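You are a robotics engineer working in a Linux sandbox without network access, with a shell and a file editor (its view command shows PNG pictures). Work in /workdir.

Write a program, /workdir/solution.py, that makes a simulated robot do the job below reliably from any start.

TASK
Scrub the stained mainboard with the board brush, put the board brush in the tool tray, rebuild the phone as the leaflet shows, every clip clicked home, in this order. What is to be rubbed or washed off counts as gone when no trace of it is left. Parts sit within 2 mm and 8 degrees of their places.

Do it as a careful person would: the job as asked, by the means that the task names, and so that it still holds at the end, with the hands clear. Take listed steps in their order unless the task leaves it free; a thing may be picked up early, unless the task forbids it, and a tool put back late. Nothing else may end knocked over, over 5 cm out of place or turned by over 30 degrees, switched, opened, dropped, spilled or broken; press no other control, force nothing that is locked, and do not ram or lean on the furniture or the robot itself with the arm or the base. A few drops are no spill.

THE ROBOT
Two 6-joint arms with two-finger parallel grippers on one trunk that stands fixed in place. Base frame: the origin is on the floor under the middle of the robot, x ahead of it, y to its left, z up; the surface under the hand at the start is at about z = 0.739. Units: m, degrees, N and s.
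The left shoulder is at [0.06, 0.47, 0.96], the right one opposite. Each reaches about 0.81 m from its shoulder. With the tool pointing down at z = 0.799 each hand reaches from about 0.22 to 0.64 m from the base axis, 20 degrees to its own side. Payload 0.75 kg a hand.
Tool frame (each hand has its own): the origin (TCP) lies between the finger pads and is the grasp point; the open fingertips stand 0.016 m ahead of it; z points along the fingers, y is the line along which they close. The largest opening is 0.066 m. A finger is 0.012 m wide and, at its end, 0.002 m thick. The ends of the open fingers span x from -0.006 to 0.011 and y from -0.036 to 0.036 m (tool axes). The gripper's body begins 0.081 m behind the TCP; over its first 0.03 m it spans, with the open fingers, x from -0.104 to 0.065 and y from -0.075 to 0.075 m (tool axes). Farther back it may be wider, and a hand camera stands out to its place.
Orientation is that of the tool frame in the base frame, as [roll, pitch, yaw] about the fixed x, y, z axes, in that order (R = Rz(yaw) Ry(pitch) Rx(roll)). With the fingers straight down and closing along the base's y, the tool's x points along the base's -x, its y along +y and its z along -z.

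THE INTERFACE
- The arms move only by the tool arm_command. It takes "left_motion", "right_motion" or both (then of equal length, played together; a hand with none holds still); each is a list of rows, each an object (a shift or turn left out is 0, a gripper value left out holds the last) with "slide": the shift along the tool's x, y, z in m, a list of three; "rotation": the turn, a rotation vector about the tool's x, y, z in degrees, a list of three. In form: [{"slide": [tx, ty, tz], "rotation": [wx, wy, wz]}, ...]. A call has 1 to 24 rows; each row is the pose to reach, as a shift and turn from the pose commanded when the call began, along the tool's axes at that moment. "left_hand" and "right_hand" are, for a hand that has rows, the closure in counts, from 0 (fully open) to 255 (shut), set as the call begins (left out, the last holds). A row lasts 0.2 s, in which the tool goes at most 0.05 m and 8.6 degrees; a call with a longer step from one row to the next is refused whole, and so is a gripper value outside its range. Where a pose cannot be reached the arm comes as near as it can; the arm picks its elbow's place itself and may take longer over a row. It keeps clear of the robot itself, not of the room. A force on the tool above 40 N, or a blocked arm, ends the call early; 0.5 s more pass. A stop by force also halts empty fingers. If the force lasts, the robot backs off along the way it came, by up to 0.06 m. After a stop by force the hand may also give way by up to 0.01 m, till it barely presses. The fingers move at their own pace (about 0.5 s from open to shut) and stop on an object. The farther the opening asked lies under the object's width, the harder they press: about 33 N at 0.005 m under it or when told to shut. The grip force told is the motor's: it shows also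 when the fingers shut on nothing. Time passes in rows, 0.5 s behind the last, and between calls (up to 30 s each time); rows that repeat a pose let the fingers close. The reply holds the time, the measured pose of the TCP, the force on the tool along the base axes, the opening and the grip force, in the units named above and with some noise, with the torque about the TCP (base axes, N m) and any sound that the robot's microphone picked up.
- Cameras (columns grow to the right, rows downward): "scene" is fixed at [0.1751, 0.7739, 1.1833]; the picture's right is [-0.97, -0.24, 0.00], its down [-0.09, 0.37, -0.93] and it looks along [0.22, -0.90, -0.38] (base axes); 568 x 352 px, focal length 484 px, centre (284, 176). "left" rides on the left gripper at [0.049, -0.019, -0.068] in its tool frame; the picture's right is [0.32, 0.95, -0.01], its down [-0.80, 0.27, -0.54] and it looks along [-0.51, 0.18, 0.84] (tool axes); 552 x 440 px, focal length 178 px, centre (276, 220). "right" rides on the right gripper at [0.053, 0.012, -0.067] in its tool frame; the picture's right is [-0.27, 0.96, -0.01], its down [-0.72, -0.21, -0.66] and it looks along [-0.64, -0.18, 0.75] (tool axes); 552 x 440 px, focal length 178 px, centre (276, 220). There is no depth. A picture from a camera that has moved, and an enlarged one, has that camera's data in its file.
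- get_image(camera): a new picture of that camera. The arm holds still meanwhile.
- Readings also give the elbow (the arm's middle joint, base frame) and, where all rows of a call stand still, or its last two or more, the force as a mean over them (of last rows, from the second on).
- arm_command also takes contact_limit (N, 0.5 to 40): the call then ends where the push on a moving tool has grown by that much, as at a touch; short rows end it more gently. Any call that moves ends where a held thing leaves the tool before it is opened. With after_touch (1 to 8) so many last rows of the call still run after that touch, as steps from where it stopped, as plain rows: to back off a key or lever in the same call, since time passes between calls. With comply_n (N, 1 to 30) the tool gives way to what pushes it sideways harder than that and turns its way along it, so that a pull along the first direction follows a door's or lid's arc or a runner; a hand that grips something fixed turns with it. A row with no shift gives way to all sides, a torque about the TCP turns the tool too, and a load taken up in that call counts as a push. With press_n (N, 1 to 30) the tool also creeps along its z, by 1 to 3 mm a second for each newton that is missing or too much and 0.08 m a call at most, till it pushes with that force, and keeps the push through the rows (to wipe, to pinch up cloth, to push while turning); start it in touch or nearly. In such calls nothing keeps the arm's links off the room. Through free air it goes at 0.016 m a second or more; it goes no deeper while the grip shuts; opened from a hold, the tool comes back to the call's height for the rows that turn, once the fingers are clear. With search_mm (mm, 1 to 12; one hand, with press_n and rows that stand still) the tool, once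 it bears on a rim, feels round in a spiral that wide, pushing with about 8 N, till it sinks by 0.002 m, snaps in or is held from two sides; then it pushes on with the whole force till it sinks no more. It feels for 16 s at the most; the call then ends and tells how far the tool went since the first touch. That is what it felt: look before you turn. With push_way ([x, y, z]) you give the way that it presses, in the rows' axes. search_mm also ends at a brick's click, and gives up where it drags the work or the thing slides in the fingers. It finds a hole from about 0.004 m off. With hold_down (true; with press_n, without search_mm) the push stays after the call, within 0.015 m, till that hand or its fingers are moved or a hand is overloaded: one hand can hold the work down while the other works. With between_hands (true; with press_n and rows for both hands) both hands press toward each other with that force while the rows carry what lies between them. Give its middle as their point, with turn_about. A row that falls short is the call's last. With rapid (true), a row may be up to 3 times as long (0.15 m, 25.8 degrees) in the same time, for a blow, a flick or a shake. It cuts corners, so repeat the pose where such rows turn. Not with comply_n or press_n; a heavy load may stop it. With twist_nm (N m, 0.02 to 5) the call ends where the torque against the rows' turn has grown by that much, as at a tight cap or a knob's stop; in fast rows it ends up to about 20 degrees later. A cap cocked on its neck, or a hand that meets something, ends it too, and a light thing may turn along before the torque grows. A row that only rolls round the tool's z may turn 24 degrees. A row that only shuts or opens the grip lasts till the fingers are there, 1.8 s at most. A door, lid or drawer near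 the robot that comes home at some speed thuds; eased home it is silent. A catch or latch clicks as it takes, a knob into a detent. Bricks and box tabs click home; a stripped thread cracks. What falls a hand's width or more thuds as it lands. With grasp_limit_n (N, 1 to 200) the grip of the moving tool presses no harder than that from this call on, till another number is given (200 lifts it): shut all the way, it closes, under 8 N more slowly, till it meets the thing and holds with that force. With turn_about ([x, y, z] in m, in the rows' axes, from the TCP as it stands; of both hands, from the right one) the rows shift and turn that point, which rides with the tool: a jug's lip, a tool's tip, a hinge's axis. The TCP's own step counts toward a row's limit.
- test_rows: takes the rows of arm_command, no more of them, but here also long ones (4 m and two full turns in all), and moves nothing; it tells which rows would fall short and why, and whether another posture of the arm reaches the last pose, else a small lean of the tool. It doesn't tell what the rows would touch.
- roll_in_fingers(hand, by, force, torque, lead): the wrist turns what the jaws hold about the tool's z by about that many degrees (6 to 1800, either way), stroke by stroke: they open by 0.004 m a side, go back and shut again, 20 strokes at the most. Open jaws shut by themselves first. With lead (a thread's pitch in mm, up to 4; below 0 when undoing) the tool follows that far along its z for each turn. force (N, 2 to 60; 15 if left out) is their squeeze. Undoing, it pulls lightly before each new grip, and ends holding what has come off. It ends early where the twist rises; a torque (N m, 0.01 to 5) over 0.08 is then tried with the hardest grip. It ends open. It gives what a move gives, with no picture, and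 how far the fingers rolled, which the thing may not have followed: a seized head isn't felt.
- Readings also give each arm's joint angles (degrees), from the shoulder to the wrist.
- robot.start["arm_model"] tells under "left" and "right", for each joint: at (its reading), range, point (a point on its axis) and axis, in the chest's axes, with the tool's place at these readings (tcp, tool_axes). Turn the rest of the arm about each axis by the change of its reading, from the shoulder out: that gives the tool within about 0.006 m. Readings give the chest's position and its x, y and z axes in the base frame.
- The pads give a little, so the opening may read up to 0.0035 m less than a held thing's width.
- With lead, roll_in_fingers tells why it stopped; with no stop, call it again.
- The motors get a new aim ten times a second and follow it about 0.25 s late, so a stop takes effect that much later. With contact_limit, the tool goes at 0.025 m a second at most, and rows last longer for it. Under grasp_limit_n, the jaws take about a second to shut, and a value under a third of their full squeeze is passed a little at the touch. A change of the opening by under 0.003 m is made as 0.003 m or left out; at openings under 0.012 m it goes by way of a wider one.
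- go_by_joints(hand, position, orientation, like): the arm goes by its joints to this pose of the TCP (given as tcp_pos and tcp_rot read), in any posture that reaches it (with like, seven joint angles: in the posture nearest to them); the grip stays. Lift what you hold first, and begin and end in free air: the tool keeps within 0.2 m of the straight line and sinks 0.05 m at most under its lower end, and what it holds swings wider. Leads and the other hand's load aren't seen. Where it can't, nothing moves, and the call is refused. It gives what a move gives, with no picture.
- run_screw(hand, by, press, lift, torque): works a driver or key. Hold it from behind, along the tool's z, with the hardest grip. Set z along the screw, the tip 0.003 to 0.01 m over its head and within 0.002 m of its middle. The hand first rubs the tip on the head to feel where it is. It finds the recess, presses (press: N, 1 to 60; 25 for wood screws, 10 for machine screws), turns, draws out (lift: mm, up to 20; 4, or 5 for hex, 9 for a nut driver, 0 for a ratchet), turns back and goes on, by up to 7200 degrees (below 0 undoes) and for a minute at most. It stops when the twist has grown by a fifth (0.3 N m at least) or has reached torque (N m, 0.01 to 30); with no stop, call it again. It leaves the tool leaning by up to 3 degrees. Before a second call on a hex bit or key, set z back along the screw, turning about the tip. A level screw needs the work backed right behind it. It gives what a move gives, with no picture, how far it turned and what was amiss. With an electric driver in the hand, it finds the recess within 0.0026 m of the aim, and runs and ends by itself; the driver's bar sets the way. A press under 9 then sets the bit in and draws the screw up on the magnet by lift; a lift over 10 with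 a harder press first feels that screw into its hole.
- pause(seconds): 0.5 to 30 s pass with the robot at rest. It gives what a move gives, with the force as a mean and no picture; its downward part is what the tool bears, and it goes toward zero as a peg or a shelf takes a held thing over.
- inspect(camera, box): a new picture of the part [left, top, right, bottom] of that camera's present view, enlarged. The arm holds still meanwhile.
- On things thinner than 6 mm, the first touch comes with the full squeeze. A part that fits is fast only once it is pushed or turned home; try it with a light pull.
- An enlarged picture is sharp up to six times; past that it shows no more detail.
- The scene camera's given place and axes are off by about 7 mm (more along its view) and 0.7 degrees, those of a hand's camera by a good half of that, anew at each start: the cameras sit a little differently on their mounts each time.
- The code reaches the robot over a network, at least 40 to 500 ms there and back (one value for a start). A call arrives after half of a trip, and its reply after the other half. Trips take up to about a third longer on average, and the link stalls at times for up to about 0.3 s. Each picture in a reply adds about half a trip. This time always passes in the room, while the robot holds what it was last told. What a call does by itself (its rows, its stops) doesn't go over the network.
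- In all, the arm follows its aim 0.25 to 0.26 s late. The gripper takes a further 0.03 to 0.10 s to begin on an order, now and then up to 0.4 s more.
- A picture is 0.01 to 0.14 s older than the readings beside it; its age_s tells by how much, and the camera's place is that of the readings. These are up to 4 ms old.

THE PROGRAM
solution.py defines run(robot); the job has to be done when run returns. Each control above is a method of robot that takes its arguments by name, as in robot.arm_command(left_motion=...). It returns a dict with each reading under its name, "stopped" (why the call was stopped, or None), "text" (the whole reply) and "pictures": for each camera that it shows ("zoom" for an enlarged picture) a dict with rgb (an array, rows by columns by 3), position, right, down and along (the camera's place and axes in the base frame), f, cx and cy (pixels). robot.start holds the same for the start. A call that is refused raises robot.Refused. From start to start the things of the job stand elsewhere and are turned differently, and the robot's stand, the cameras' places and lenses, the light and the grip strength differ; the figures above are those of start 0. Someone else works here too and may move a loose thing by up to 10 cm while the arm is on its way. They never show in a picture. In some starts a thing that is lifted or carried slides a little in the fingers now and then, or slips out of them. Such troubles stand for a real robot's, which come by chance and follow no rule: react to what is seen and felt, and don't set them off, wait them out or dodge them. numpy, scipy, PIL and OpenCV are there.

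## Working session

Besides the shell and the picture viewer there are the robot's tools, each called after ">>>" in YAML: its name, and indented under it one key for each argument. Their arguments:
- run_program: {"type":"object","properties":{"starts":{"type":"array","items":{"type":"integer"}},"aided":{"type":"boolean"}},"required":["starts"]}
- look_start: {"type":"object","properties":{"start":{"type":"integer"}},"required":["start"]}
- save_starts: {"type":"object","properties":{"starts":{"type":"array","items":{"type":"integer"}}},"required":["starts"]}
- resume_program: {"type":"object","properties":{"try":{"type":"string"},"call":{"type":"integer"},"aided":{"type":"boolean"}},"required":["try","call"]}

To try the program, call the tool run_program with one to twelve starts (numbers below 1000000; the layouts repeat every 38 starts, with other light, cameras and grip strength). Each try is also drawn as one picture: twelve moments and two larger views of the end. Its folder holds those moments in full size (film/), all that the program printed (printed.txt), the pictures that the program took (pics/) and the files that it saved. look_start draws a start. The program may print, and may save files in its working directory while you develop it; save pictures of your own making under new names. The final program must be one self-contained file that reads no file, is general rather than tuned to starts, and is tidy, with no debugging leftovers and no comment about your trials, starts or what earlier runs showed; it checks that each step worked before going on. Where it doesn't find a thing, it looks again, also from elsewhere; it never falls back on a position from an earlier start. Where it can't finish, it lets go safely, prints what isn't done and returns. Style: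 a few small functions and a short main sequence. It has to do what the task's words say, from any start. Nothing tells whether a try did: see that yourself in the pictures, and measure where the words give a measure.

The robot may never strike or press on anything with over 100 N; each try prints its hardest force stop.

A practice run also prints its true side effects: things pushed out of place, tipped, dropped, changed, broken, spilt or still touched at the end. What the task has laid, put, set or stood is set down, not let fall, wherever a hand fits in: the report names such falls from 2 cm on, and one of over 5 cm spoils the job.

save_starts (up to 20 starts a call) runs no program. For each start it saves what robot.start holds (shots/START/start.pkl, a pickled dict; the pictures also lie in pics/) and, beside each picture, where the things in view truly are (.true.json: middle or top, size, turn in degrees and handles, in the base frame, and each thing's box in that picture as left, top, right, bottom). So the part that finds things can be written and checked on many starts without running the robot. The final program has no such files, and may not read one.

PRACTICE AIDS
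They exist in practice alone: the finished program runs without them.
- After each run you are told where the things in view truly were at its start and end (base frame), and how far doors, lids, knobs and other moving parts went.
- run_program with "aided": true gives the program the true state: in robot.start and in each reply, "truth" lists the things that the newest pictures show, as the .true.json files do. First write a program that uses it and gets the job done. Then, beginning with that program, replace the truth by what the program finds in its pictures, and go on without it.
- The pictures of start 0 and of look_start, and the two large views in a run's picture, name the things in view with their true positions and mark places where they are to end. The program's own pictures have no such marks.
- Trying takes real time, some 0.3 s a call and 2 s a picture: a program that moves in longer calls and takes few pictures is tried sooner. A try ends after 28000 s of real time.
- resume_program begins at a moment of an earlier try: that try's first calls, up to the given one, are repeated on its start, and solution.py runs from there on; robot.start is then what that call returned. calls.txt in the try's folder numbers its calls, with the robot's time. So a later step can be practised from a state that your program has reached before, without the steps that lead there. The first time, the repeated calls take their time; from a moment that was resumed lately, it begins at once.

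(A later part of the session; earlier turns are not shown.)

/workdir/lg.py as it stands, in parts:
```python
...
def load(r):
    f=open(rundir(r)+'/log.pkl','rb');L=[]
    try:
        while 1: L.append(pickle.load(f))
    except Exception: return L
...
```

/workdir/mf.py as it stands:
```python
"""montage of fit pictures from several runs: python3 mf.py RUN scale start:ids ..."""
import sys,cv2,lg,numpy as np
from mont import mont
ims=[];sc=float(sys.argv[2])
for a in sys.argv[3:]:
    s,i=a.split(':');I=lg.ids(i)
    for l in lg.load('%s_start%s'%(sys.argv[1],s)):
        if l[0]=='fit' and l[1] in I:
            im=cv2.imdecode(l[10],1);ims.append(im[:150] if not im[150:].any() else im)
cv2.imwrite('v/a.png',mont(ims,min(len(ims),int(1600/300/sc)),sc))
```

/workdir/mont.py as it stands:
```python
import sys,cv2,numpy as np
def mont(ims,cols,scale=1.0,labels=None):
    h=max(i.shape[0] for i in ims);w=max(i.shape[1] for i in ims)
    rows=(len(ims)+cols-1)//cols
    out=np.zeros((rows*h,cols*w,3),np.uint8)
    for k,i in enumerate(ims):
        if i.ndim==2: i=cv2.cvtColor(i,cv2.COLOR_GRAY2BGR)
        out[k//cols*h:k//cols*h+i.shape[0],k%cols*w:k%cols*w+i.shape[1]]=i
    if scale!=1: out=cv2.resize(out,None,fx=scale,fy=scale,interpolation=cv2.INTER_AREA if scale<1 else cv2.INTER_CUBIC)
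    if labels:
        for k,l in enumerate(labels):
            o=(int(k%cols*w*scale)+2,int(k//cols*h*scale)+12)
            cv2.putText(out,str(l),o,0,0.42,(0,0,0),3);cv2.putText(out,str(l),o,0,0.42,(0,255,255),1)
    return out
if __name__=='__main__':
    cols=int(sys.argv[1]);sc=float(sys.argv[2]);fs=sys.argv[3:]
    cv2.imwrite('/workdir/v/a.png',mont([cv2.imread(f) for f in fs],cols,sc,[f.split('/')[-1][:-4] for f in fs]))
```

```bash
cd /workdir && cat sh.sh; ./sh.sh 041 118 573 870 "steer" | cut -c1-170
```

```text
#!/bin/bash
# sh.sh RUNPREFIX START from to [pattern-to-drop]: log lines between calls
awk -v a=$3 -v b=$4 '{n=substr($1,2)+0; if (substr($1,1,1)=="[" && n>=a && n<=b) print}' /workdir/runs/$1_start$2/log.txt | grep -v "${5:-steer\|  rub\|   drag}" | sed 's/ sd \[.*//; s/  */ /g; s/\[ /[/g; s/ \]/]/g; s/\. / /g; s/ camera//; s/stained //; s/ [0-9]*s\]/]/; s/ pic [0-9]*//' | cut -c1-${W:-140}
[573] fit 94 l phone frame q 0.55 s 0.7 [-0.1 0.13 0.04 -0.03 0.02 0.02]
[573] MISFIT 95 fingerprint sensor q 0.65 c 0.00 [0 -0.1 0.3 7 -4.5 5.1] [-36.4 -0 8 62.] tilt 0
[573] END fingerprint sensor [-36.4 -0 8 62.] tilt 0
[573] CHECKPOINT 14 back cover cpu 71
[582] INSPECT 96 back cover h280 score 1.53 like 0.64 [658.7 -249.8 19.3] off 7 tilt 0 yaw -93 true [668 -247.] 0 -92.0
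[588] INSPECT 97 back cover h126 score 1.62 like 0.76 [660.5 -249.1 18.3] off 2 tilt 0 yaw -93 true [668 -247.] 0 -92.0
[595] plan back cover right STOP [-3 30 0.] [12 30 0.] 33.4 cost 8.4
[606] fit 98 r back cover q 0.82 s 0.7 [-1.34 1.05 -0.42 0.07 0.04 0.1]
[610] fit 99 r back cover q 0.82 s 3.0 [-0.11 0.63 -0.5 0.07 -0.16 -0.19]
[613] fit 100 r back cover q 0.23 s 2.3 [2.05 1.25 -0.95 -0 -0.22 0.26]
[613] TROUBLE the back cover is not where it was
[622] INSPECT 101 back cover h126 score 1.58 like 0.72 [660.5 -249.2 17.9] off 1 tilt 0 yaw -93 true [668 -247.] 0 -92.0
[629] plan back cover right STOP [-183 -30 0.] [-145 -30 0.] 33.4 cost 10.9
[640] fit 102 r back cover q 0.87 s 0.9 [0.14 0.25 -0.22 -0.12 -0.28 -0.21]
[644] fit 103 r back cover q 0.88 s 0.9 [-0.61 0.75 0.06 0.08 -0.09 0.11]
[647] fit 104 r back cover q 0.84 s 1.1 [-0.76 1.58 -0.53 0.05 0.07 0.1]
[653] fit 105 r back cover q 0.82 s 2.8 [-0.91 1.53 -0.7 0.07 0.29 0.49]
[673] before [1.34 0.21 -1.63 0.49 0.31 -0.54] low 0.43 [16.9 10.6 -5.5]
[674] SHUT back cover 13.5 of 33.4
[674] TROUBLE the fingers missed the back cover
[684] INSPECT 106 back cover h126 score 1.58 like 0.73 [660 -246.8 18.1] off 3 tilt 0 yaw -90 true [668 -245.] 0 -90.0
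[691] plan back cover right STOP [0 30 0.] [10 30 0.] 33.4 cost 14.2
[702] fit 107 r back cover q 0.82 s 0.8 [-1.11 1.73 -0.28 0.05 -0.08 -0.15]
[706] fit 108 r back cover q 0.85 s 2.5 [-0.1 0.79 -0.26 0.06 -0.18 -0.12]
[709] fit 109 r back cover q 0.77 s 2.1 [-0.3 0.02 0.53 0.18 -0.33 0.05]
[715] fit 110 r back cover q 0.78 s 1.2 [-0.3 0.43 0.3 0.19 0.16 0.03]
[724] before [0.44 -0 -0.23 0.14 -0.76 0.06] low -1.59 [5.1 3.4 -4.7]
[725] SHUT back cover 31.7 of 33.4
[726] fit 111 r back cover held q 0.77 s 3.3 [-0.43 -1.74 0.1 -0.03 0.44 2.1]
[727] rose 20.5
[729] TEXT ['stopped in row 10 (right hand): the held thing left the tool; the commanded pose is now the measured one']
[729] TROUBLE stopped in row 10 (right hand): the held thing left the tool; the commanded pose is now the measured one
[738] INSPECT 112 back cover h126 score 1.49 like 0.59 [355.3 23.7 12.3] off 17 tilt 9 yaw -77 true [362 27.] 9 -77.0
[745] plan back cover right direct [-257 50 0.] [68 50 0.] 49.4 cost 19.0
[754] fit 113 r back cover q 0.89 s 0.4 [-0.97 -0.56 0.19 -0 -0.2 -0.05]
[758] fit 114 r back cover q 0.91 s 1.2 [-1.51 0.56 0.5 -0.01 0.09 0.14]
[761] fit 115 r back cover q 0.87 s 1.1 [-1.43 0.09 0.24 -0.05 0.16 0.05]
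[764] fit 116 r back cover q 0.00 s 0.0 [0 0 0 0 0 0.]
[764] TROUBLE the back cover is not where it was
[773] INSPECT 117 back cover h126 score 1.52 like 0.62 [355.8 24.1 12.1] off 1 tilt 9 yaw -78 true [362 26.] 9 -78.0
[780] plan back cover left direct [12 25 0.] [-22 25 -0.] 33.4 cost 19.9
[792] fit 118 l back cover q 0.90 s 0.2 [-0.25 -0.12 -0.01 -0.31 -0.35 0.08]
[796] fit 119 l back cover q 0.83 s 2.0 [0.41 -0.74 0.44 0.12 -0.19 -0.07]
[799] fit 120 l back cover q 0.85 s 1.2 [0.08 -0.43 -0.29 0.01 0.04 0.15]
[803] fit 121 l back cover q 0.79 s 1.5 [0.31 -0.87 -0.24 0.04 0 0.09]
[823] before [-0.67 -1.49 -1.39 -0.08 -0.28 -0.22] low 3.09 [-2.5 5.8 11.8]
[824] SHUT back cover 17.5 of 33.4
[827] fit 122 l back cover held q 0.52 s 4.5 [-0.53 -1.79 -0.2 -1.97 1.41 0.88]
[828] TROUBLE the back cover left the tool
[837] INSPECT 123 back cover h126 score 1.56 like 0.71 [353.3 32.7 10.5] off 14 tilt 9 yaw -77 true [360 35.] 9 -77.0
[844] plan back cover right direct [-257 50 0.] [68 50 0.] 49.4 cost 21.3
[856] fit 124 r back cover q 0.88 s 0.5 [-0.34 -0.73 1.01 0.18 0.58 -0.01]
[860] fit 125 r back cover q 0.90 s 1.5 [-1.06 0.75 1.18 -0.04 0.06 0.13]
[863] fit 126 r back cover q 0.86 s 1.2 [-1.05 0.27 1.04 -0.05 0.24 0.19]
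[866] fit 127 r back cover q 0.00 s 0.0 [0 0 0 0 0 0.]
[866] TROUBLE the back cover is not where it was
[866] FAILED back cover the back cover is not where it was
[869] END back cover [42.5 -186.1 -20 34.] tilt 9
[869] CHECKPOINT 15 bezel cpu 101
```

```bash
cd /workdir && cat src/c_vision.py
```

```text
# ------------------------------------------------------------------ seeing

def camera_pose(picture):
    T = pose(np.array(picture["position"]) * 1000)
    T[:3, :3] = Rotation.from_matrix(np.stack([picture[axis] for axis in ("right", "down", "along")], 1)).as_matrix()
    return T


class View:
    """Pictures that one camera took without moving. Points are in the camera's axes."""

    def __init__(self):
        self.pictures, self.screens = [], []

    def add(self, picture):
        image = cv2.GaussianBlur(np.float32(picture["rgb"]), (0, 0), 0.7) + 12
        self.pictures.append((picture["f"], np.array([picture["cx"], picture["cy"]]) - 0.5, image))
        self.pictures.sort(key=lambda p: -p[0])

    def screen_off(self, bodies, keep=False):
        """Leave out what lies behind these convex bodies."""
        self.screens = self.screens if keep else []
        for corners in bodies:
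            corners = np.c_[corners[:, :2], corners[:, 2].clip(3)]
            hull = corners[cv2.convexHull(np.float32(corners[:, :2] / corners[:, 2:]), returnPoints=False)[:, 0]]
            self.screens.append(unit(np.cross(np.roll(hull, -1, 0), hull)))

    def flattened(self, plane, half, cell):
        """A view with just a square of a plane in it, as an eye far over it would see that; and this eye's pose."""
        image, shown = top_view(self, plane, half, cell)
        view, far = View(), 1e4
        view.pictures = [(far / cell, np.full(2, (len(image) - 1) / 2), np.where(shown[..., None], image, np.nan)[::-1].copy())]
        return view, plane @ pose(far * Z, 180 * X)

    def clear(self, points, margin=0.5):
        free = points[:, 2] > 10
        for normals in self.screens:
            free &= (points @ normals.T).max(1) > margin
        return free

    def sample(self, points):
        """The colours at rows of points, each row from the sharpest picture that holds it, and its focal length."""
        rays = points[..., :2] / np.maximum(points[..., 2:], 1)
        colours, focal = np.full(points.shape, 12, np.float32), np.zeros(len(points))
        for f, centre, image in self.pictures:
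            pixels = np.float32(rays * f + centre)
            inside = (focal == 0) & ((pixels > 1) & (pixels < np.array(image.shape[1::-1]) - 2)).all((1, 2))
            if inside.any():
                colours[inside], focal[inside] = cv2.remap(image, pixels[inside], None, cv2.INTER_LINEAR), f
        return colours, focal


class Edges:
    """How well the pictures show each edge point of a shape, at steps across the edge."""

    def __init__(self, view, edges, T, reach, step):
        points, ways, change = (part[view.clear(apply(T, edges[0]))] for part in edges)
        seen, along = apply(T, points), ways @ T[:3, :3].T
        across = unit(np.cross(seen, along))
        self.step, self.offsets = step, step * np.arange(-round(reach / step), round(reach / step) + 1)
        line = seen[:, None] + across[:, None] * self.offsets[:, None]
        colours, focal = view.sample(np.concatenate([line + s * along[:, None] for s in (-.3, 0, .3)], 1))
        ok = focal > 0
        colours = colours[ok].reshape(-1, 3, len(self.offsets), 3).mean(1)
        slope = 3 * gaussian_filter1d(colours, 1.2, axis=1, order=1, mode="nearest")
        self.pixel = seen[ok, 2] / focal[ok]
        contrast = slope / colours * np.maximum(1, self.pixel / step)[:, None, None]
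        expected = np.nan_to_num(change[ok])[:, None]
        fitting = np.where(norm(expected, axis=2) > 0.5, (1.5 * (unit(contrast) * unit(expected)).sum(2) + .3).clip(0, 1), 1)
        power = (contrast ** 2).sum(2)
        self.score, self.strength = fitting * power / (power + 0.2 ** 2), fitting * norm(slope, axis=2)
        self.weight = np.where(norm(change[ok], axis=1) < 0.3, 0.3, 1)
        self.points, across = points[ok], across[ok] @ T[:3, :3]
        self.slopes = np.c_[across, np.radians(np.cross(self.points, across))]

    def nearest(self, spread):
        """The offset of the likeliest edge at each point, and its score."""
        m, rows = self.strength, np.arange(len(self.strength))
        peak = np.pad((m[:, 1:-1] > m[:, :-2]) & (m[:, 1:-1] >= m[:, 2:]), ((0, 0), (1, 1)))
        merit = peak * self.score * np.sqrt(m) * np.exp(-0.5 * (self.offsets / spread) ** 2)
        k = merit.argmax(1).clip(1, len(self.offsets) - 2)
        a, b, c = m[rows, k - 1], m[rows, k], m[rows, k + 1]
        return (self.offsets[k] + self.step * (0.5 * (a - c) / (a - 2 * b + c - 1e-9)).clip(-1, 1),
                (peak * self.score)[rows, k])

    def best_move(self, covariance):
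        """A random search, within the prior, for the small motion that puts most points on edges."""
        random, root = np.random.default_rng(0), np.linalg.cholesky(covariance)
        some = np.arange(0, len(self.score), len(self.score) // 300 + 1)
        slopes = self.slopes[some] @ root / self.step
        typical = np.sqrt((slopes ** 2).sum(1).mean())
        best = np.zeros((1, 6))
        for spread in (1.3, 0.6, 0.3, 0.15):
            score = gaussian_filter1d(self.score[some], max(0.5, typical * spread / 5), axis=1) * self.weight[some, None]
            tries = np.r_[best, best[np.arange(1200) % len(best)] + spread * random.normal(size=(1200, 6))]
            k = (tries @ slopes.T + len(self.offsets) / 2).astype(int).clip(0, len(self.offsets) - 1)
            merit = score[np.arange(len(some)), k].mean(1) - 0.002 * (tries ** 2).sum(1)
            best = tries[np.argsort(-merit)[:12]]
        return root @ best[0]


def refine(view, shape, T, prior, move, search):
    """Improve the motion from T to a shape in a view, first searching within a covariance.

    Gives the share of the edges found, the motion, its information matrix and a narrower covariance to search.
    """
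    start = T @ nudge(move)
    visible = shape.edges(inv(start)[:3, 3])
    edges = Edges(view, visible, start, 1, 1)
    if len(edges.pixel) < 12:
        return 0.0, move, np.zeros((6, 6)), None
    fine = max(0.12, np.percentile(edges.pixel, 25))
    spread = edges.slopes.T @ edges.slopes / len(edges.slopes)
    doubt = np.sqrt(np.trace(spread @ search))
    edges = Edges(view, visible, start, 3.5 * doubt + 3 * fine, max(fine, doubt / 12))
    if len(edges.pixel):
        move = as_vector(nudge(move) @ nudge(edges.best_move(search)))
    for reach in (max(6 * fine, doubt / 2), 5 * fine, 4 * fine, 3.5 * fine):
        edges = Edges(view, visible, T @ nudge(move), reach + fine, max(0.7 * fine, reach / 10))
        offset, score = edges.nearest(reach / 1.5)
        noise = np.hypot(0.07, 0.3 * edges.pixel) * np.sqrt(5 / shape.step)
        step = np.zeros(6)
        for _ in range(4):
            found = score / (1 + ((offset - edges.slopes @ step) / (reach / 2)) ** 2) ** 2
            weighted = edges.slopes.T * (found * edges.weight / noise ** 2)
            step = np.linalg.solve(weighted @ edges.slopes + prior, weighted @ offset - prior @ move)
        move = as_vector(nudge(move) @ nudge(step))
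    narrower = inv(prior + spread / (doubt / 4.5) ** 2) if doubt > 0.6 else None
    return found @ edges.weight / max(edges.weight.sum(), 10), move, weighted @ edges.slopes, narrower


def fit(view, shape, T, covariance, hint=None):
    """Match a shape near the pose T, or near a hinted pose that tells its bearing and turn."""
    prior, search, best = inv(covariance), covariance, (-1, np.zeros(6))
    if hint is not None:
        ray, told = unit(inv(T)[:3, :3] @ hint[:3, 3]), np.diag([0, 0, 0, 0, 0, 0.1])
        told[:3, :3] = (np.eye(3) - np.outer(ray, ray)) / shape.step ** 2
        search = inv(prior + told)
        best = -1, search @ told @ as_vector(inv(T) @ hint)
    while search is not None:
        *result, search = refine(view, shape, T, prior, best[1], search)
        best = max(best, result, key=first)
    return best


def top_view(view, plane, half, cell):
    """A square of a plane as seen from straight above, and where the pictures show it."""
    steps = np.arange(-round(half / cell), round(half / cell)) * cell
    steps = (steps[:, None] + cell * np.array([.25, .75])).ravel()
    points = np.float32(plane[:3, 3] + steps[:, None] * plane[:3, 0] + steps[:, None, None] * plane[:3, 1])
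    rays = points[..., :2] / np.maximum(points[..., 2:], 1)
    image, shown = np.ones(points.shape, np.float32), np.zeros(points.shape[:2], bool)
    for f, centre, picture in view.pictures[::-1]:
        pixels = np.float32(rays * f + centre)
        layer = cv2.remap(picture, pixels, None, cv2.INTER_LINEAR, borderValue=np.nan)
        inside = np.isfinite(layer[..., 0])
        if (inside & shown).any():
            layer *= image[inside & shown].mean(0) / layer[inside & shown].mean(0)
        image[inside], shown = layer[inside], shown | inside
    shown &= view.clear(points.reshape(-1, 3), 2).reshape(shown.shape)
    image, shown = (cv2.resize(np.float32(a), None, fx=.5, fy=.5, interpolation=cv2.INTER_AREA) for a in (image, shown))
    return image, cv2.erode(shown, np.ones((5, 5))) > 0.9


def features(image):
    """Per pixel: the direction of the edge there, and its signed steps in brightness and in two colour differences."""
    mix = np.float32([[.58, 1.4, -.8], [.58, 0, 1.6], [.58, -1.4, -.8]])
    tone = np.log(cv2.GaussianBlur(image, (0, 0), 0.6)) @ mix
    gx, gy = cv2.Sobel(tone, -1, 1, 0) / 4, cv2.Sobel(tone, -1, 0, 1) / 4
    scale = 1 / np.sqrt((gx ** 2 + gy ** 2).sum(2, keepdims=True) + 0.3 ** 2)
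    gx, gy = gx * scale, gy * scale
    return np.dstack([(gx ** 2 - gy ** 2).sum(2), 2 * (gx * gy).sum(2), gx, gy])


class Survey:
    """Searches a square of a plane for shapes that lie flat in it."""

    def __init__(self, view, plane, half, cell, background=None):
        self.plane, self.cell = plane, cell
        self.image, self.shown = top_view(view, plane, half, cell)
        self.size = cv2.getOptimalDFTSize(len(self.image))
        self.background = background or min(TRAY_WHITE, 1.3 * np.median(np.append(self.image[self.shown], 100)))
        seen = features(self.image) * self.shown[..., None]
        self.spectra = [self.spectrum(a) for a in (seen, (seen ** 2).sum(2), np.float32(self.shown))]

    def spectrum(self, a):
        return fft.rfft2(a, (self.size, self.size), axes=(0, 1))

    def find(self, shape, yaws, count=1, attitude=np.eye(4)):
        """The best places of a shape, as (likeness, pose before the camera)."""
        drawing = shape.drawing(self.cell, self.background, attitude)
        n, best, turn = len(drawing), -1, 0
        span = len(self.image) - n + 1
        for yaw in yaws:
            turned = cv2.warpAffine(drawing, cv2.getRotationMatrix2D(((n - 1) / 2,) * 2, -float(yaw), 1), (n, n),
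                                    borderMode=cv2.BORDER_REPLICATE)
            model, area = features(turned[..., :3]), cv2.dilate(turned[..., 3], np.ones((7, 7)))
            power = (model ** 2).sum(2)
            products = [a * self.spectrum(b).conj() for a, b in zip(self.spectra, (model, area, power))]
            common, seen, shown = (fft.irfft2(p, (self.size, self.size))[:span, :span]
                                   for p in (products[0].sum(2), *products[1:]))
            likeness = 2 * common / (seen + np.maximum(shown, 0.7 * power.sum()))
            best, turn = np.maximum(best, likeness), np.where(likeness > best, yaw, turn)
        places = []
        for _ in range(count):
            row, column = np.unravel_index(best.argmax(), best.shape)
            x, y = (np.array([column, row]) + (1 - span) / 2) * self.cell
            T = pose([x, y, 0], turn[row, column] * Z) @ attitude
            places.append((best[row, column], self.plane @ T @ pose(-shape.face * Z)))
            best = np.where(np.hypot(*(np.indices(best.shape).T - [row, column]).T) < n / 4, -1, best)
        return places

    def spots(self, count):
        """Places, as poses before the camera, where something small stands out from even ground."""
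        def around(image, ring):
            return np.array([np.roll(image, np.round(shift / self.cell).astype(int), (0, 1)) for shift in ring])
        tone = np.log(self.image)
        ring = around(tone, disc(24)[::2])
        ground = np.median(ring, 0)
        inner, outer = (norm(a - ground, axis=3).clip(0, 0.6) for a in (around(tone, [*disc(3)[2::8], *disc(7)[::4]]), ring))
        rough, line = np.sort(outer, 0)[:12].mean(0), np.minimum(outer[:8], outer[8:]).max(0)
        merit = np.float32((inner.mean(0) - 2 * rough - line / 2) * around(self.shown, disc(20)[::4]).all(0))
        peaks = np.argwhere((merit == cv2.dilate(merit, np.ones((9, 9)))) & (merit > 0.08))
        peaks = peaks[np.argsort(-merit[tuple(peaks.T)])[:count]]
        return [self.plane @ pose([x, y, 0]) for y, x in (peaks + (1 - len(merit)) / 2) * self.cell]


def guesses(thing, view, eye, point, within):
    """For each way that a thing may lie: how like it something near the point looks, and its pose in the room."""
    shape, ray = thing.shape, unit(eye[:3, 3] - point)
    facing = np.degrees(np.arccos(ray[2])) * unit(np.cross(Z, ray))
    flat, square_on = (Survey(view, inv(eye) @ pose(point, turn), shape.radius + 5 * shape.step + within, shape.step)
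                       for turn in (0 * Z, facing))
    found = [(flat if tilt(attitude) % 180 == 0 else square_on).find(shape, yaws, 1, attitude)[0]
             for attitude, yaws in thing.lies()]
    return [(likeness, eye @ T) for likeness, T in found]


def size_noise(T, share):
    """The covariance of a pose before the camera that comes of misjudging a thing's size by this share."""
    ray = np.r_[share * inv(T)[:3, 3], 0, 0, 0]
    return np.outer(ray, ray)


def triangulate(shape, sights, T, depth, doubt):
    """Fit a shape near the pose T in several sights. Gives the share of its edges found, and its pose."""
    ray = np.r_[depth * unit((inv(T) @ sights[0][1])[:3, 3]), 0, 0, 0]
    P, qualities = np.diag(doubt) ** 2, []
    for view, eye in 2 * sights:
        P = P + 0.4 ** 2 * np.eye(6) + np.outer(ray, ray) * (len(qualities) < 2)
        S = P + size_noise(inv(eye) @ T, 0.016) + 0.3 ** 2 * np.eye(6)
        quality, move, information = fit(view, shape, inv(eye) @ T, S)
        T, P = T @ nudge(P @ np.linalg.solve(S, move)), P - P @ information @ inv(np.eye(6) + S @ information) @ P
        qualities.append(quality)
    return np.prod(qualities[len(sights):]) ** (1 / len(sights)), T


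def off_colour(shape, sights, T):
    """How far the colours that some sights show on a shape at the pose T are from its own."""
    points, misses = np.concatenate(np.linspace(shape.hull, shape.hull.mean(0), 5)[1:]), [[0]]
    for view, eye in sights:
        seen = apply(inv(eye) @ T, points)
        labels, sides, _ = shape.cast((inv(T) @ eye)[:3, 3], points)
        colours, focal = view.sample(seen[:, None])
        own = shape.colours[labels]
        miss, vivid = np.log(colours[:, 0]) - own, np.ptp(own, axis=1)
        light, hue = abs(miss.mean(1) + 0.3 * sides) - 0.7 - vivid / 2, np.ptp(miss, axis=1) - 0.3 - vivid / 2
        misses.append(np.nan_to_num(np.maximum(light, hue).clip(0, 0.5))[(labels > 0) & (focal > 0) & view.clear(seen)])
    return np.median(np.concatenate(misses))


def recognise(thing, sights, point, within):
    """A score for the pose near the point that explains two sights best, and that pose. A sight is a view and its eye."""
    def evidence(result):
        likeness, quality, T = result
        shown, usual = (len(shape.edges(eye)[0]) for eye in ((inv(T) @ sights[0][1])[:3, 3], np.array([20, 30, 150])))
        return likeness + (quality - 0.3) * min(1, shown / usual) - 0.1 * (tilt(T) > 60)

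    shape, eyes, found = thing.shape, np.array([eye[:3, 3] for _, eye in sights]), []
    for pair in zip(*(guesses(thing, *sight, point, within) for sight in sights)):
        rays = [apply(T, shape.face * Z) for _, T in pair] - eyes
        stretch, gap = np.linalg.lstsq(rays.T * [1, -1], eyes[1] - eyes[0], rcond=None)[:2]
        cross = gap.sum() < 2.5 ** 2 and abs(stretch - 1).max() < 0.25
        found += [(likeness, sights[::1 - 2 * k], pose(cross * (stretch[k] - 1) * rays[k]) @ T, 3.5 if cross else 8)
                  for k, (likeness, T) in enumerate(pair)]
    found = sorted(found, key=lambda guess: (tilt(guess[2]) > 1, -guess[0]))[:7]
    doubt = np.r_[.7, .7, .7, [10, 10, 6] / (1 + thing.roughness[3:])]
    likeness, quality, T = max(((guess[0], *triangulate(shape, *guess[1:], doubt)) for guess in found), key=evidence)
    if thing.fold == 4:
        quality, T = max((triangulate(shape, sights, T @ spin(yaw * Z), 2, doubt) for yaw in range(0, 90, 15)), key=first)
    DEBUG.guess(thing, likeness, quality, T)
    return likeness + quality - thing.small * off_colour(shape, sights, T), T


def changes(before, after, plane, half, radius):
    """Points of a square of a plane at which two sights of it differ by something of this radius, the plainest first."""
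    (then, shown_then), (now, shown) = (top_view(view, inv(eye) @ plane, half, 1) for view, eye in (before, after))
    then, now, near = np.log(then), np.log(now), np.ones((3, 3))
    now -= np.median((now - then)[shown & shown_then], 0)
    change = np.max([np.maximum(a - cv2.dilate(b, near), cv2.erode(b, near) - a) for a, b in ((now, then), (then, now))], (0, 3))
    merit = cv2.GaussianBlur((change.clip(0.08, 0.4) - 0.08) * (shown & shown_then), (0, 0), radius / 2.5)
    peaks = np.argwhere((merit == cv2.dilate(merit, np.ones(2 * [int(2 * radius)]))) & (merit > 0.01))
    DEBUG.changes(then, now, change, merit, peaks)
    return [apply(plane, [x, y, 0]) for y, x in peaks[np.argsort(-merit[tuple(peaks.T)])] + (1 - len(merit)) / 2]


class Clutter:
    """Where two sights show edges around a thing, which the fingers had better keep away from."""
    CELL = 0.8

    def __init__(self, thing, sights):
        plane, maps = pose([*thing.middle[:2], thing.foot + 6]), []
        for view, eye in sights:
            view.screen_off([apply(inv(eye) @ thing.pose, thing.shape.hull)], keep=True)
            image, shown = top_view(view, inv(eye) @ plane, thing.shape.radius + 28, self.CELL)
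            maps.append((features(image)[..., 2:] ** 2).sum(2) ** 2 * shown)
        self.frame, self.map = inv(plane) @ thing.pose, cv2.GaussianBlur(np.mean(maps, 0), (0, 0), 2)

    def __call__(self, points):
        cells = (apply(self.frame, points) / self.CELL + len(self.map) / 2).astype(int).clip(0, len(self.map) - 1)
        return self.map[cells[:, 1], cells[:, 0]].mean()


class Thing:
    """Something whose pose is tracked: in the room, or in the tool's axes while a hand holds it.

    fold tells in how many turns about its z it looks the same, roughness how far off its shape can make it seem,
    loose whether it may lie on another face, and seen where it last was before a camera.
    """
    roughness, loose, seen = np.zeros(6), False, None

    def __init__(self, name, shape, fold=1):
        self.name, self.shape, self.fold, self.pose, self.hand, self.slot = name, shape, fold, None, None, None

    @property
    def place(self):
        return self.hand.tool @ self.pose if self.hand else self.pose

    @property
    def middle(self):
        return apply(self.place, self.shape.face * Z)

    @property
    def foot(self):
        return apply(self.place, self.shape.hull)[:, 2].min()

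    def lies(self, coarse=1):
        """Attitudes and turns to search it in: upright; if it is loose, upside down; if also short, all between."""
        step, size = coarse * np.clip(130 / self.shape.radius, 3, 15), self.shape.radius if self.loose else np.inf
        return ([(spin(lean * X), np.arange(0, 360 / self.fold, step)) for lean in (0, 180)[:1 + (size < 50)]]
                + [(spin(lean * X) @ spin(side * Z), np.arange(0, 360, step)) for lean in (28, 55, 90, 125, 152)
                   for side in np.arange(0, 360 / self.fold, 45 if self.fold == 4 else 90) if size < 25])


class Belief:
    """A Kalman filter over the arms' errors, the height of the table and the poses of things."""
    # per arm: six joint offsets, three bends under weight, a shift of the shoulder and the camera's seat
    ARM_DOUBT = np.array([.7, 1.5, 2, 2.5, 2.5, 2, .7, 1.2, .4, 2, 2, 2, 2.5, 2.5, 4, .3, .3, .3])
    ARM_DRIFT = np.array([0, 0, 0, .04, .04, .04, 0, 0, 0, .25, .25, .25, 0, 0, 0, 0, 0, 0])
    READING = np.diag([.1, .1, .1, .04, .04, .04]) ** 2

    def __init__(self, table):
        self.state, self.covariance, self.things = np.array([table], float), np.array([[12.0 ** 2]]), []
        self.lasting = [0]      # what only views of the phone and of the fingers may change

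    @property
    def table(self):
        return self.state[0]

    def reserve(self, doubt):
        slot = np.arange(len(self.state), len(self.state) + len(doubt))
        self.state, self.covariance = np.pad(self.state, (0, len(slot))), np.pad(self.covariance, (0, len(slot)))
        self.loosen(slot, doubt)
        return slot

    def loosen(self, slot, doubt):
        self.covariance[slot, slot] += np.square(doubt)

    def put(self, thing, T, doubt, hand=None):
        """Start a thing afresh. In the room, the doubt of its height counts from the table."""
        if thing.slot is None:
            thing.slot = self.reserve(np.zeros(6))
            self.things.append(thing)
        thing.pose, thing.hand, P = T, hand, self.covariance
        P[thing.slot], P[:, thing.slot] = 0, 0
        if hand is None:
            P[thing.slot[:3]] = np.outer(T[2, :3], P[0])
            P[:, thing.slot[:3]] = np.outer(P[:, 0], T[2, :3])
        self.loosen(thing.slot, doubt)

    def expect(self, arm, thing):
        """The thing's pose before the arm's camera, how that depends on the state, and its covariance."""
        T = inv(arm.mount if thing.hand is arm else arm.eye) @ thing.pose
        H = np.zeros((6, len(self.state)))
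        H[:, thing.slot], H[:, arm.slot[12:]] = np.eye(6), -adjoint(inv(T))
        noise = 1e-2 * self.READING
        if thing.hand is not arm:
            from_tool = adjoint(inv(arm.mount @ T))
            H[:, arm.slot[:12]] = -from_tool @ arm.sensitivity()
            noise = from_tool @ self.READING @ from_tool.T
        noise = noise + np.diag(thing.roughness) ** 2 + size_noise(T, 0.001 + 0.28 / thing.shape.radius)
        return T, H, H @ self.covariance @ H.T + noise

    def observe(self, arm, view, thing, least=0.35, hints=(None,)):
        """Match a thing in a view and learn from it if it is there. Gives the share of its edges found, or 0."""
        T, H, S = self.expect(arm, thing)
        quality, move, information = max((fit(view, thing.shape, T, S, hint) for hint in hints), key=first)
        surprise = np.sqrt(move @ inv(S) @ move)
        DEBUG.fit(arm, view, thing, T, S, move, quality, surprise)
        if quality < least or surprise > 7:
            return 0
        thing.seen = T @ nudge(move)
        self.update(H, S, move, information, self.lasting if isinstance(thing, Item) else [])
        return quality

    def feel(self, arm, thing, higher):
        """Learn from a touch of the fingertips that a thing lies so much higher than it was thought to."""
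        H, height = np.zeros((1, len(self.state))), thing.pose[2, 3] + higher
        H[0, thing.slot[:3]], H[0, arm.slot[:12]] = thing.pose[2, :3], -arm.tool[2, :3] @ arm.sensitivity()[:3]
        self.update(H, H @ self.covariance @ H.T + 0.1 ** 2, [higher], np.array([[1e4]]), self.lasting)
        thing.pose[2, 3] = height

    def update(self, H, S, move, information, frozen):
        PH = self.covariance @ H.T
        change, gain = PH @ np.linalg.solve(S, move), PH @ information @ inv(np.eye(len(S)) + S @ information) @ PH.T
        change[frozen] = gain[np.ix_(frozen, frozen)] = 0
        self.covariance -= gain
        self.covariance = (self.covariance + self.covariance.T) / 2 + np.diag(0.02 * change) ** 2
        self.state += change
        for thing in self.things:
            thing.pose = thing.pose @ nudge(change[thing.slot])
```

```bash
cd /workdir && timeout 100 python3 -u t30.py 040 cover | cut -c1-150; timeout 100 python3 -u t30.py 041 cover | cut -c1-150; grep -n "back cover" -A4 src/b_shapes.py; grep -n "^[A-Z_, ]* =" src/a_math.py src/b_shapes.py | cut -c1-220
```

```text
76 2120 back cover 47.9 of 49.4 lean-11 D feel  low -1.65 y-0.9 mv 0.5 -0.1 -0.3 L -1.1 -0.3 +5 left the tool; the commanded p
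76 2156 back cover 51.5 of 49.4 lean-9 D feel  low -1.62 y-0.4 mv -0.3 -0.7 -0.0 L -0.3 -0.4 ok
76 2542 back cover 48.4 of 49.4 lean25 D feel  low -0.10 y-0.4 mv -1.3 -3.5 0.7 L -1.6 -0.4 ok
77 2455 back cover 48.0 of 49.4 lean-24 D feel  low -1.52 y-0.1 mv 0.2 0.8 0.6 L -1.6 -0.5 +29 the back cover is not to be se
77 2561 back cover 48.0 of 49.4 lean20 D feel  low 0.09 y0.2 mv -0.7 -0.5 -1.0 L -0.2 -1.6 +30 the back cover is not to be se
77 2628 back cover 31.6 of 33.4 lean24 D feel  low -0.08 y-0.3 mv -1.0 3.3 0.7 L -1.4 -0.9 +44 the back cover is not to be se
77 2705 back cover 31.6 of 33.4 lean26 D feel  low -0.42 y0.3 mv 0.7 -1.1 0.2 L -1.5 -0.8 +40 the back cover is not to be se
77 2780 back cover 0.0 of 33.4 lean25 D feel  low 0.19 y0.5 mv 0.3 0.3 0.7 L -2.5 -0.2 +0 the fingers missed the back co
79 3054 back cover 47.8 of 49.4 lean28 D feel  low -1.26 y-1.1 mv -0.0 -1.3 -1.8 L -1.3 -0.5 +5 the back cover is not to be se
79 3105 back cover 48.1 of 49.4 lean29 D feel  low -0.96 y-0.1 mv -0.5 -0.9 -0.3 L -1.4 -0.5 ok
80 2450 back cover 0.0 of 33.4 lean29 S feel  low -1.58 y0.5 mv 2.2 0.6 4.1 L -1.3 -0.7 +0 the fingers missed the back co
80 2519 back cover 31.5 of 33.4 lean-30 S feel  low -1.30 y-0.2 mv -0.3 0.4 0.2 L -1.3 -0.6 ok
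81 4147 back cover 31.7 of 33.4 lean19 D feel  low -0.26 y-0.1 mv -0.3 -5.5 -0.4 L 0.3 -0.3 +3 left the tool; the commanded p
81 4205 back cover 48.1 of 49.4 lean-1 S feel  low 0.03 y-0.7 mv 0.4 0.1 0.3 L -1.2 0.3 +2 left the tool; the commanded p
81 4263 back cover 0.0 of 33.4 lean16 D feel  low 0.25 y-0.2 mv -0.0 0.1 -0.0 L 0.0 0.0 +0 the fingers missed the back co
81 4318 back cover 48.2 of 49.4 lean-1 S feel  low -0.08 y1.9 mv -1.6 -2.9 -0.4 L 0.3 -0.2 ok
81 4356 back cover 31.7 of 33.4 lean15 D feel -1.08 low 0.01 y2.8 mv -0.4 1.6 0.1 L -0.0 -0.4 +17 left the tool; the commanded p
81 4447 back cover 31.9 of 33.4 lean21 D feel  low -0.56 y-0.1 mv 0.2 -0.0 0.8 L -2.4 -0.7 +43 the back cover is not to be se
81 4520 back cover 31.7 of 33.4 lean15 D feel -0.75 low 0.13 y0.3 mv -0.4 -0.8 0.1 L -0.3 -0.7 +26 the back cover is not to be se
86 2837 back cover 48.1 of 49.4 lean26 D feel  low -1.28 y0.3 mv -0.6 -0.2 -0.6 L -1.5 -0.0 ok
87 2345 back cover 48.0 of 49.4 lean-30 D feel  low -0.77 y-0.4 mv 0.1 -0.0 -0.1 L -1.4 -0.5 +4 the back cover is not to be se
87 2420 back cover 48.0 of 49.4 lean14 D feel -0.54 low -0.00 y2.9 mv 1.8 -0.3 0.0 L -0.2 -0.5 +66 the back cover is not to be se
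87 2516 back cover 48.0 of 49.4 lean15 D feel -0.33 low -0.01 y2.7 mv 0.1 1.0 -0.1 L -0.3 -0.4 +65 the back cover is not to be se
87 2612 back cover 48.0 of 49.4 lean15 D feel -0.30 low 0.16 y1.4 mv 0.1 0.0 -0.1 L -0.4 -0.4 ok
89 3109 back cover 48.3 of 49.4 lean14 D feel  low -1.94 y-0.3 mv 1.2 -0.7 -1.4 L -0.6 -0.2 ok
90 2610 back cover 31.5 of 33.4 lean10 S feel  low -0.93 y0.6 mv -0.5 4.9 -0.3 L 0.2 -0.5 ok
90 2650 back cover 31.7 of 33.4 lean26 D feel 0.31 low -0.39 y-0.4 mv -0.2 0.9 0.1 L -0.2 0.3 +44 the back cover is not to be se
90 2752 back cover 0.0 of 33.4 lean-25 D feel  low 0.72 y-0.1 mv -0.4 0.0 0.6 L -1.5 -0.2 +0 the fingers missed the back co
90 2792 back cover 0.0 of 49.4 lean34 D feel  low 0.26 y-0.4 mv 1.4 -0.2 1.9 L -1.6 -0.8 +0 the fingers missed the back co
90 2843 back cover 0.8 of 49.4 lean-30 D feel  low 0.49 y0.3 mv -2.0 -2.7 7.6 L 0.0 0.0 +0 the fingers missed the back co
90 2892 back cover 48.1 of 49.4 lean34 D feel  low 0.45 y1.0 mv -1.3 -0.9 -2.6 L -0.3 -1.2 ok
96 2846 back cover 48.0 of 49.4 lean-16 D feel  low -1.48 y-0.5 mv -0.5 -0.6 0.6 L -2.3 -0.5 +28 the back cover is not to be se
96 2907 back cover 0.0 of 49.4 lean11 D feel  low 0.31 y0.1 mv 2.0 -0.3 4.2 L 0.0 0.0 +0 the fingers missed the back co
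96 2938 back cover 0.0 of 33.4 lean16 D feel  low 0.80 y-0.2 mv 0.6 -0.7 0.6 L -1.3 -0.5 +0 the fingers missed the back co
96 2973 back cover 0.0 of 33.4 lean10 D feel  low 0.43 y-0.7 mv 0.4 1.9 3.6 L -2.4 -0.5 +0 the fingers missed the back co
96 3003 back cover 0.0 of 49.4 lean-16 D feel  low 0.21 y-0.0 mv -0.1 -0.6 2.1 L -2.4 -0.5 +0 the fingers missed the back co
96 3035 back cover 0.0 of 33.4 lean-15 D feel  low 0.10 y-0.9 mv 1.3 2.3 1.0 L -2.4 -0.6 +0 the fingers missed the back co
97 7878 back cover 0.0 of 33.4 lean25 S feel  low -1.40 y-0.1 mv -0.1 1.0 0.9 L -1.4 -0.4 +0 the fingers missed the back co
97 7955 back cover 31.5 of 33.4 lean25 S feel  low -0.78 y0.4 mv -0.2 0.4 -0.5 L -1.7 -0.5 ok
97 7993 back cover 17.0 of 49.4 lean-30 D feel -1.09 low 0.53 y0.5 mv -0.6 0.0 1.4 L -1.2 -0.4 +3 the back cover left the tool
97 8021 back cover 48.0 of 49.4 lean29 D feel -0.68 low -0.07 y-1.6 mv 0.2 2.8 -0.6 L -0.3 -0.4 ok
97 8308 back cover 48.0 of 49.4 lean35 D feel  low 0.55 y-0.5 mv 0.1 -0.3 0.1 L -1.3 -0.6 ok
97 8623 back cover 0.0 of 49.4 lean-34 D feel  low 0.49 y1.0 mv 0.3 -2.0 0.6 L -1.5 -0.7 +0 the fingers missed the back co
118 674 back cover 13.5 of 33.4 lean-30 S feel  low 0.43 y0.2 mv 0.8 -0.2 -2.3 L -2.2 -0.5 +0 the fingers missed the back co
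118 725 back cover 31.7 of 33.4 lean31 S feel  low -1.59 y-0.0 mv 0.5 0.2 0.2 L -2.5 -0.5 +4 left the tool; the commanded p
118 824 back cover 17.5 of 33.4 lean25 D feel  low 3.09 y-1.5 mv -1.2 -0.5 0.6 L 0.6 -0.3 +4 the back cover left the tool
119 793 back cover 31.4 of 33.4 lean15 D feel  low -0.71 y0.2 mv 0.4 -1.8 0.3 L 0.5 -0.6 +2 left the tool; the commanded p
119 840 back cover 48.1 of 49.4 lean0 S feel  low -1.75 y0.3 mv 0.6 1.1 -0.2 L -2.2 -0.6 ok
119 880 back cover 48.1 of 49.4 lean25 D feel -1.63 low 0.10 y-1.5 mv -0.5 -1.0 0.1 L -0.6 0.0 ok
119 1032 back cover 48.1 of 49.4 lean35 D feel -5.39 low 0.16 y0.3 mv 0.5 -0.5 -1.1 L -0.4 -0.5 ok
128 640 back cover 12.0 of 33.4 lean9 S feel  low 1.21 y0.9 mv 0.5 2.8 0.3 L 0.4 -0.2 +0 the fingers missed the back co
128 739 back cover 0.0 of 33.4 lean25 S feel  low 0.93 y-0.1 mv 2.4 -1.3 2.3 L 0.0 0.0 +0 the fingers missed the back co
128 790 back cover 13.9 of 33.4 lean10 S feel  low -1.72 y0.3 mv -0.2 0.1 0.1 L -2.5 -0.3 +0 the fingers missed the back co
128 838 back cover 31.6 of 33.4 lean30 S feel  low -1.52 y0.1 mv -1.3 -0.6 -1.7 L -0.2 -0.7 ok
129 599 back cover 48.1 of 49.4 lean35 D feel  low -1.80 y0.5 mv -0.1 -0.9 1.1 L -2.3 -0.5 ok
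131 639 back cover 31.8 of 33.4 lean21 S feel  low -1.79 y0.1 mv -0.2 4.6 -0.1 L -2.4 -0.4 ok
131 681 back cover 48.1 of 49.4 lean5 S feel -2.15 low 0.30 y0.8 mv -0.0 -0.5 -0.1 L -0.4 -0.3 ok
131 789 back cover 19.2 of 49.4 lean10 S feel  low 7.25 y0.1 mv 1.9 1.2 4.7 L -2.5 -0.4 +4 left the tool; the commanded p
131 824 back cover 31.4 of 33.4 lean15 D feel -0.64 low -0.15 y1.9 mv -0.1 -1.7 0.0 L -0.4 -0.2 ok
135 1013 back cover 31.6 of 33.4 lean-26 S feel  low -1.56 y0.0 mv -0.2 -0.3 -0.2 L -1.4 -0.7 ok
150 560 back cover 48.1 of 49.4 lean15 S feel  low -1.82 y-0.3 mv -0.3 1.2 -0.7 L -0.5 -0.4 ok
150 823 back cover 31.7 of 33.4 lean-20 S feel -1.43 low -0.02 y0.6 mv 0.1 -2.5 -0.1 L 0.3 -0.2 +4 left the tool; the commanded p
150 880 back cover 29.9 of 49.4 lean1 D feel  low 18.69 y2.1 mv 1.0 0.8 -0.4 L 1.0 -0.3 +2 the back cover left the tool
150 939 back cover 30.1 of 49.4 lean0 D feel  low 18.59 y-0.6 mv -0.1 -2.0 0.1 L 0.9 -0.4 +2 the back cover left the tool
150 997 back cover 6.3 of 33.4 lean0 D feel  low 13.41 y-0.5 mv -0.6 0.5 0.1 L -2.2 -0.5 +2 the back cover left the tool
150 1032 back cover 31.7 of 33.4 lean-5 D feel -0.62 low -0.06 y1.9 mv -0.1 -1.7 -0.1 L -0.3 -0.5 ok
215:    "back cover": [([box(150.6, 69.6, radius=6), rect(-69.95, -41.1, 14.8, 28.9, 1), disc(13, -35.4)],
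216-                    None, 1.6, BLUE)],
217-    "camera bezel": [(box(33.95, 19, radius=4), 0.2, 1.65, DARK)]
218-    + [prism for x in (-8, 8) for prism in ((disc(11.2, x), None, 2, PLATE), (disc(8.25, x), None, 2.1, BLACK))],
219-}
src/a_math.py:16:X, Y, Z = np.eye(3)
src/a_math.py:22:    T = np.eye(4)
src/a_math.py:38:    R = T[:3, :3]
src/a_math.py:82:    A = np.zeros((6, 6))
src/a_math.py:90:SHOULDER = {"left": np.array([60., 470, 960]), "right": np.array([60., -470, 960])}
src/a_math.py:91:MIRROR = {"left": np.array([-1, 1, 1, -1, 1, -1]), "right": np.ones(6)}
src/a_math.py:92:AXES = np.array([Z, Y, Y, X, Y, X])
src/a_math.py:93:HAND_LENGTH, CROOK = 199.75, 59.55
src/a_math.py:94:LINKS = [pose(), pose([CROOK, 0, 300], -90 * Y), pose(300 * X), pose(), pose(), pose(HAND_LENGTH * X, 90 * Y)]
src/b_shapes.py:39:    CELL = 0.07
src/b_shapes.py:125:TIP = np.array([3.2, 0, 17.0])      # the middle of the shut fingers' end, in the tool's axes
src/b_shapes.py:126:TIP_WIDTH = 11.6                    # as far as touching goes
src/b_shapes.py:127:BLADE_END = TIP + [[5, 1.6, 0], [5, 0, 0], [-5, 0, 0], [-5, 1.6, 0]]
src/b_shapes.py:128:BLADE_TAPER = np.array([[.202, .437, -1], [.123, .089, -1], [-.328, .086, -1], [-.25, .437, -1]])
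src/b_shapes.py:162:BLACK, DARK, GREY, PLATE, TRAY_WHITE, WHITE = 25, 48, 130, 170, 215, 245
src/b_shapes.py:163:TEAL, GREEN, BLUE = (35, 85, 105), (40, 110, 65), (55, 90, 170)
src/b_shapes.py:164:GOLD, ORANGE, COPPER = (190, 160, 60), (210, 125, 55), (170, 115, 55)
src/b_shapes.py:165:FLOOR = 3.4         # the inside of the frame, over the top of the jig
src/b_shapes.py:166:JIG, POST, TRAY = 20.0, 13.0, 4.0   # heights over the table
src/b_shapes.py:168:JIG_TOP = [(box(193.3, 109.3, radius=1), None, -0.1, 70)] + [prism for corner in rect(-1, 1, -1, 1) for prism in (
src/b_shapes.py:172:FRAME = (
src/b_shapes.py:193:PRISMS = {
src/b_shapes.py:221:BRUSH_PLAN = [np.r_[side, side[::-1] * [1, -1]] for side in (
src/b_shapes.py:225:BRUSH_PROFILE = polygon(-89.4, 6.5, -85, 7.9, -70, 9.8, -50, 11.4, -11, 13.4, 2, 15.2, 45, 15.9, 80, 15.3, 89.4, 14,
src/b_shapes.py:228:BRUSH_SIDES = {     # by how far it has rolled
src/b_shapes.py:235:BRISTLES = pose(75 * X, -3 * Y)     # their ends, in the brush's axes
src/b_shapes.py:236:BOARD_MIDDLE = np.array([-12.5, -8.5, 3.1])
```

```bash
cd /workdir && timeout 100 python3 -u mf.py 041 0.6 118:99,100,104,105,110,111,115,116,121 && python3 -c "
import json,glob
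for f in glob.glob('shots/4/pics/*scene.true.json'):
    d=json.load(open(f))
    for t in (d if isinstance(d,list) else d.get('things',d)):
        if 'cover' in str(t) or 'bezel' in str(t): print(str(t)[:900])
"
```

```text
{'name': 'back cover', 'centre': [0.668, -0.247, 0.753], 'size': [0.15, 0.068, 0.002], 'yaw': -92.0, 'tilt': 0, 'foot_top_z': [0.752, 0.754], 'box': [389, 164, 446, 215]}
{'name': 'camera bezel', 'centre': [0.605, -0.305, 0.751], 'size': [0.034, 0.019, 0.002], 'yaw': 97.0, 'tilt': 0, 'foot_top_z': [0.749, 0.752], 'box': [414, 213, 428, 225]}
```

View /workdir/v/a.png

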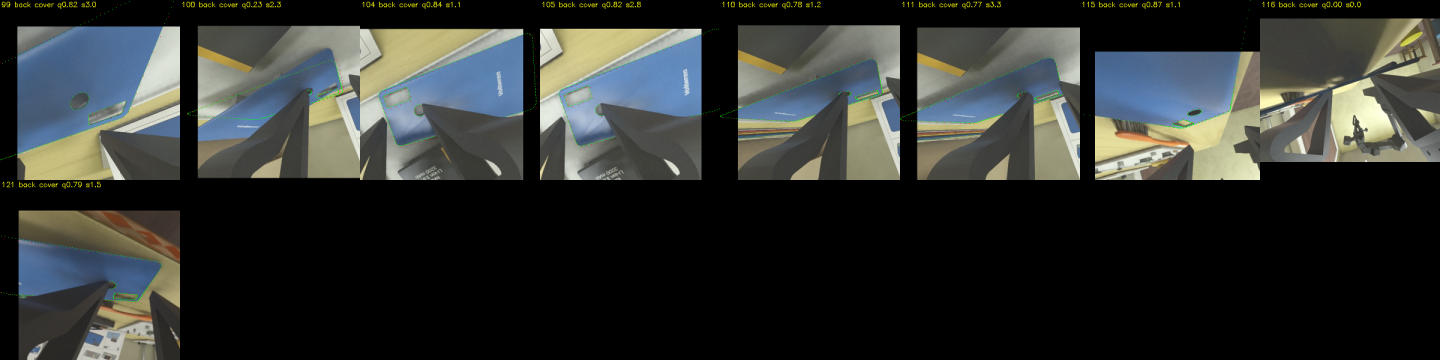

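```bash
cd /workdir && cat mf.py | head -20; timeout 100 python3 -u mf.py 041 1.5 118:100,105,110 128:108,109,110; ./sh.sh 041 128 600 800 | cut -c1-130
```

```text
"""montage of fit pictures from several runs: python3 mf.py RUN scale start:ids ..."""
import sys,cv2,lg,numpy as np
from mont import mont
ims=[];sc=float(sys.argv[2])
for a in sys.argv[3:]:
    s,i=a.split(':');I=lg.ids(i)
    for l in lg.load('%s_start%s'%(sys.argv[1],s)):
        if l[0]=='fit' and l[1] in I:
            im=cv2.imdecode(l[10],1);ims.append(im[:150] if not im[150:].any() else im)
cv2.imwrite('v/a.png',mont(ims,min(len(ims),int(1600/300/sc)),sc))
[608] fit 105 r back cover q 0.85 s 2.5 [-1.18 0.41 1.57 -0.39 -0.35 -0.06]
[612] fit 106 r back cover q 0.82 s 2.0 [-0.78 0.14 0.86 -0.08 -0.03 -0.12]
[615] fit 107 r back cover q 0.85 s 1.4 [-0.54 -0 0.26 0 -0.09 -0.14]
[619] fit 108 r back cover q 0.83 s 1.3 [-0.24 -0.86 0.22 -0.02 -0.06 -0.]
[639] before [-2.58 0.9 -2.16 0.59 0.54 1.25] low 1.21 [-11.2 -0.5 10.3]
[640] SHUT back cover 12.0 of 33.4
[640] TROUBLE the fingers missed the back cover
[649] INSPECT 109 back cover h126 score 1.64 like 0.81 [651.1 -331.2 17.2] off 10 tilt 1 yaw 91 true [647 -332.] 0 91.0
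[656] plan back cover right STOP [1 10 0.] [3 10 0.] 33.4 cost 10.5
[666] fit 110 r back cover q 0.85 s 2.5 [-1.14 0.31 1.58 -0.46 -0.31 -0.09]
[670] fit 111 r back cover q 0.82 s 1.9 [-1.01 -0.17 1.16 -0.07 -0.06 -0.09]
[673] fit 112 r back cover q 0.81 s 1.5 [-0.49 -1.05 0.44 -0.08 -0.07 0.11]
[678] fit 113 r back cover q 0.84 s 10.5 [-0.01 -2.23 0.35 0.02 -0.02 2.25]
[678] TROUBLE the back cover is not where it was
[687] INSPECT 114 back cover h126 score 1.67 like 0.81 [653.7 -329.3 17.] off 4 tilt 1 yaw 94 true [650 -330.] 0 94.0
[694] plan back cover right STOP [4 25 0.] [3 25 0.] 33.4 cost 14.3
[704] fit 115 r back cover q 0.75 s 1.8 [-1.42 0.83 1.73 -0.3 -0.2 -0.24]
[708] fit 116 r back cover q 0.83 s 2.0 [-1.32 0.34 1.39 0.07 -0.01 -0.07]
[711] fit 117 r back cover q 0.80 s 4.2 [-0.46 -0.23 0.8 -0.21 -0.03 0.84]
[717] fit 118 r back cover q 0.80 s 3.5 [-0.46 -1.01 0.46 -0.22 0.01 0.71]
[737] before [-2.65 -0.11 -1.5 0.19 -0.12 0.65] low 0.93 [-10.7 -0.4 12.4]
[738] TEXT ['stopped in row 6 (right hand): the held thing left the tool; the commanded pose is now the measured one']
[739] SHUT back cover 0.0 of 33.4
[739] TROUBLE the fingers missed the back cover
[748] INSPECT 119 back cover h126 score 1.57 like 0.73 [657.1 -353.8 16.9] off 24 tilt 1 yaw 98 true [653 -355.] 0 98.0
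[755] plan back cover right STOP [8 10 0.] [7 10 0.] 33.4 cost 18.1
[765] fit 120 r back cover q 0.81 s 2.3 [-1.01 1.1 2.05 -0.45 -0.25 0.17]
[769] fit 121 r back cover q 0.82 s 1.8 [-0.99 0.48 1.49 -0.12 -0.04 -0.08]
[772] fit 122 r back cover q 0.38 s 4.7 [-2.73 4.2 2.05 0.13 0.04 -0.68]
[787] fit 123 r back cover q 0.39 s 6.1 [-2.72 3.65 2.72 0.11 -0.55 -0.55]
[789] before [0.71 0.26 -0.05 -0.23 -0.33 -0.45] low -1.72 [1.6 -0.1 -6.7]
[790] SHUT back cover 13.9 of 33.4
[790] TROUBLE the fingers missed the back cover
[799] INSPECT 124 back cover h126 score 1.63 like 0.77 [658 -355.2 17.2] off 2 tilt 0 yaw 98 true [654 -356.] 0 97.0
```

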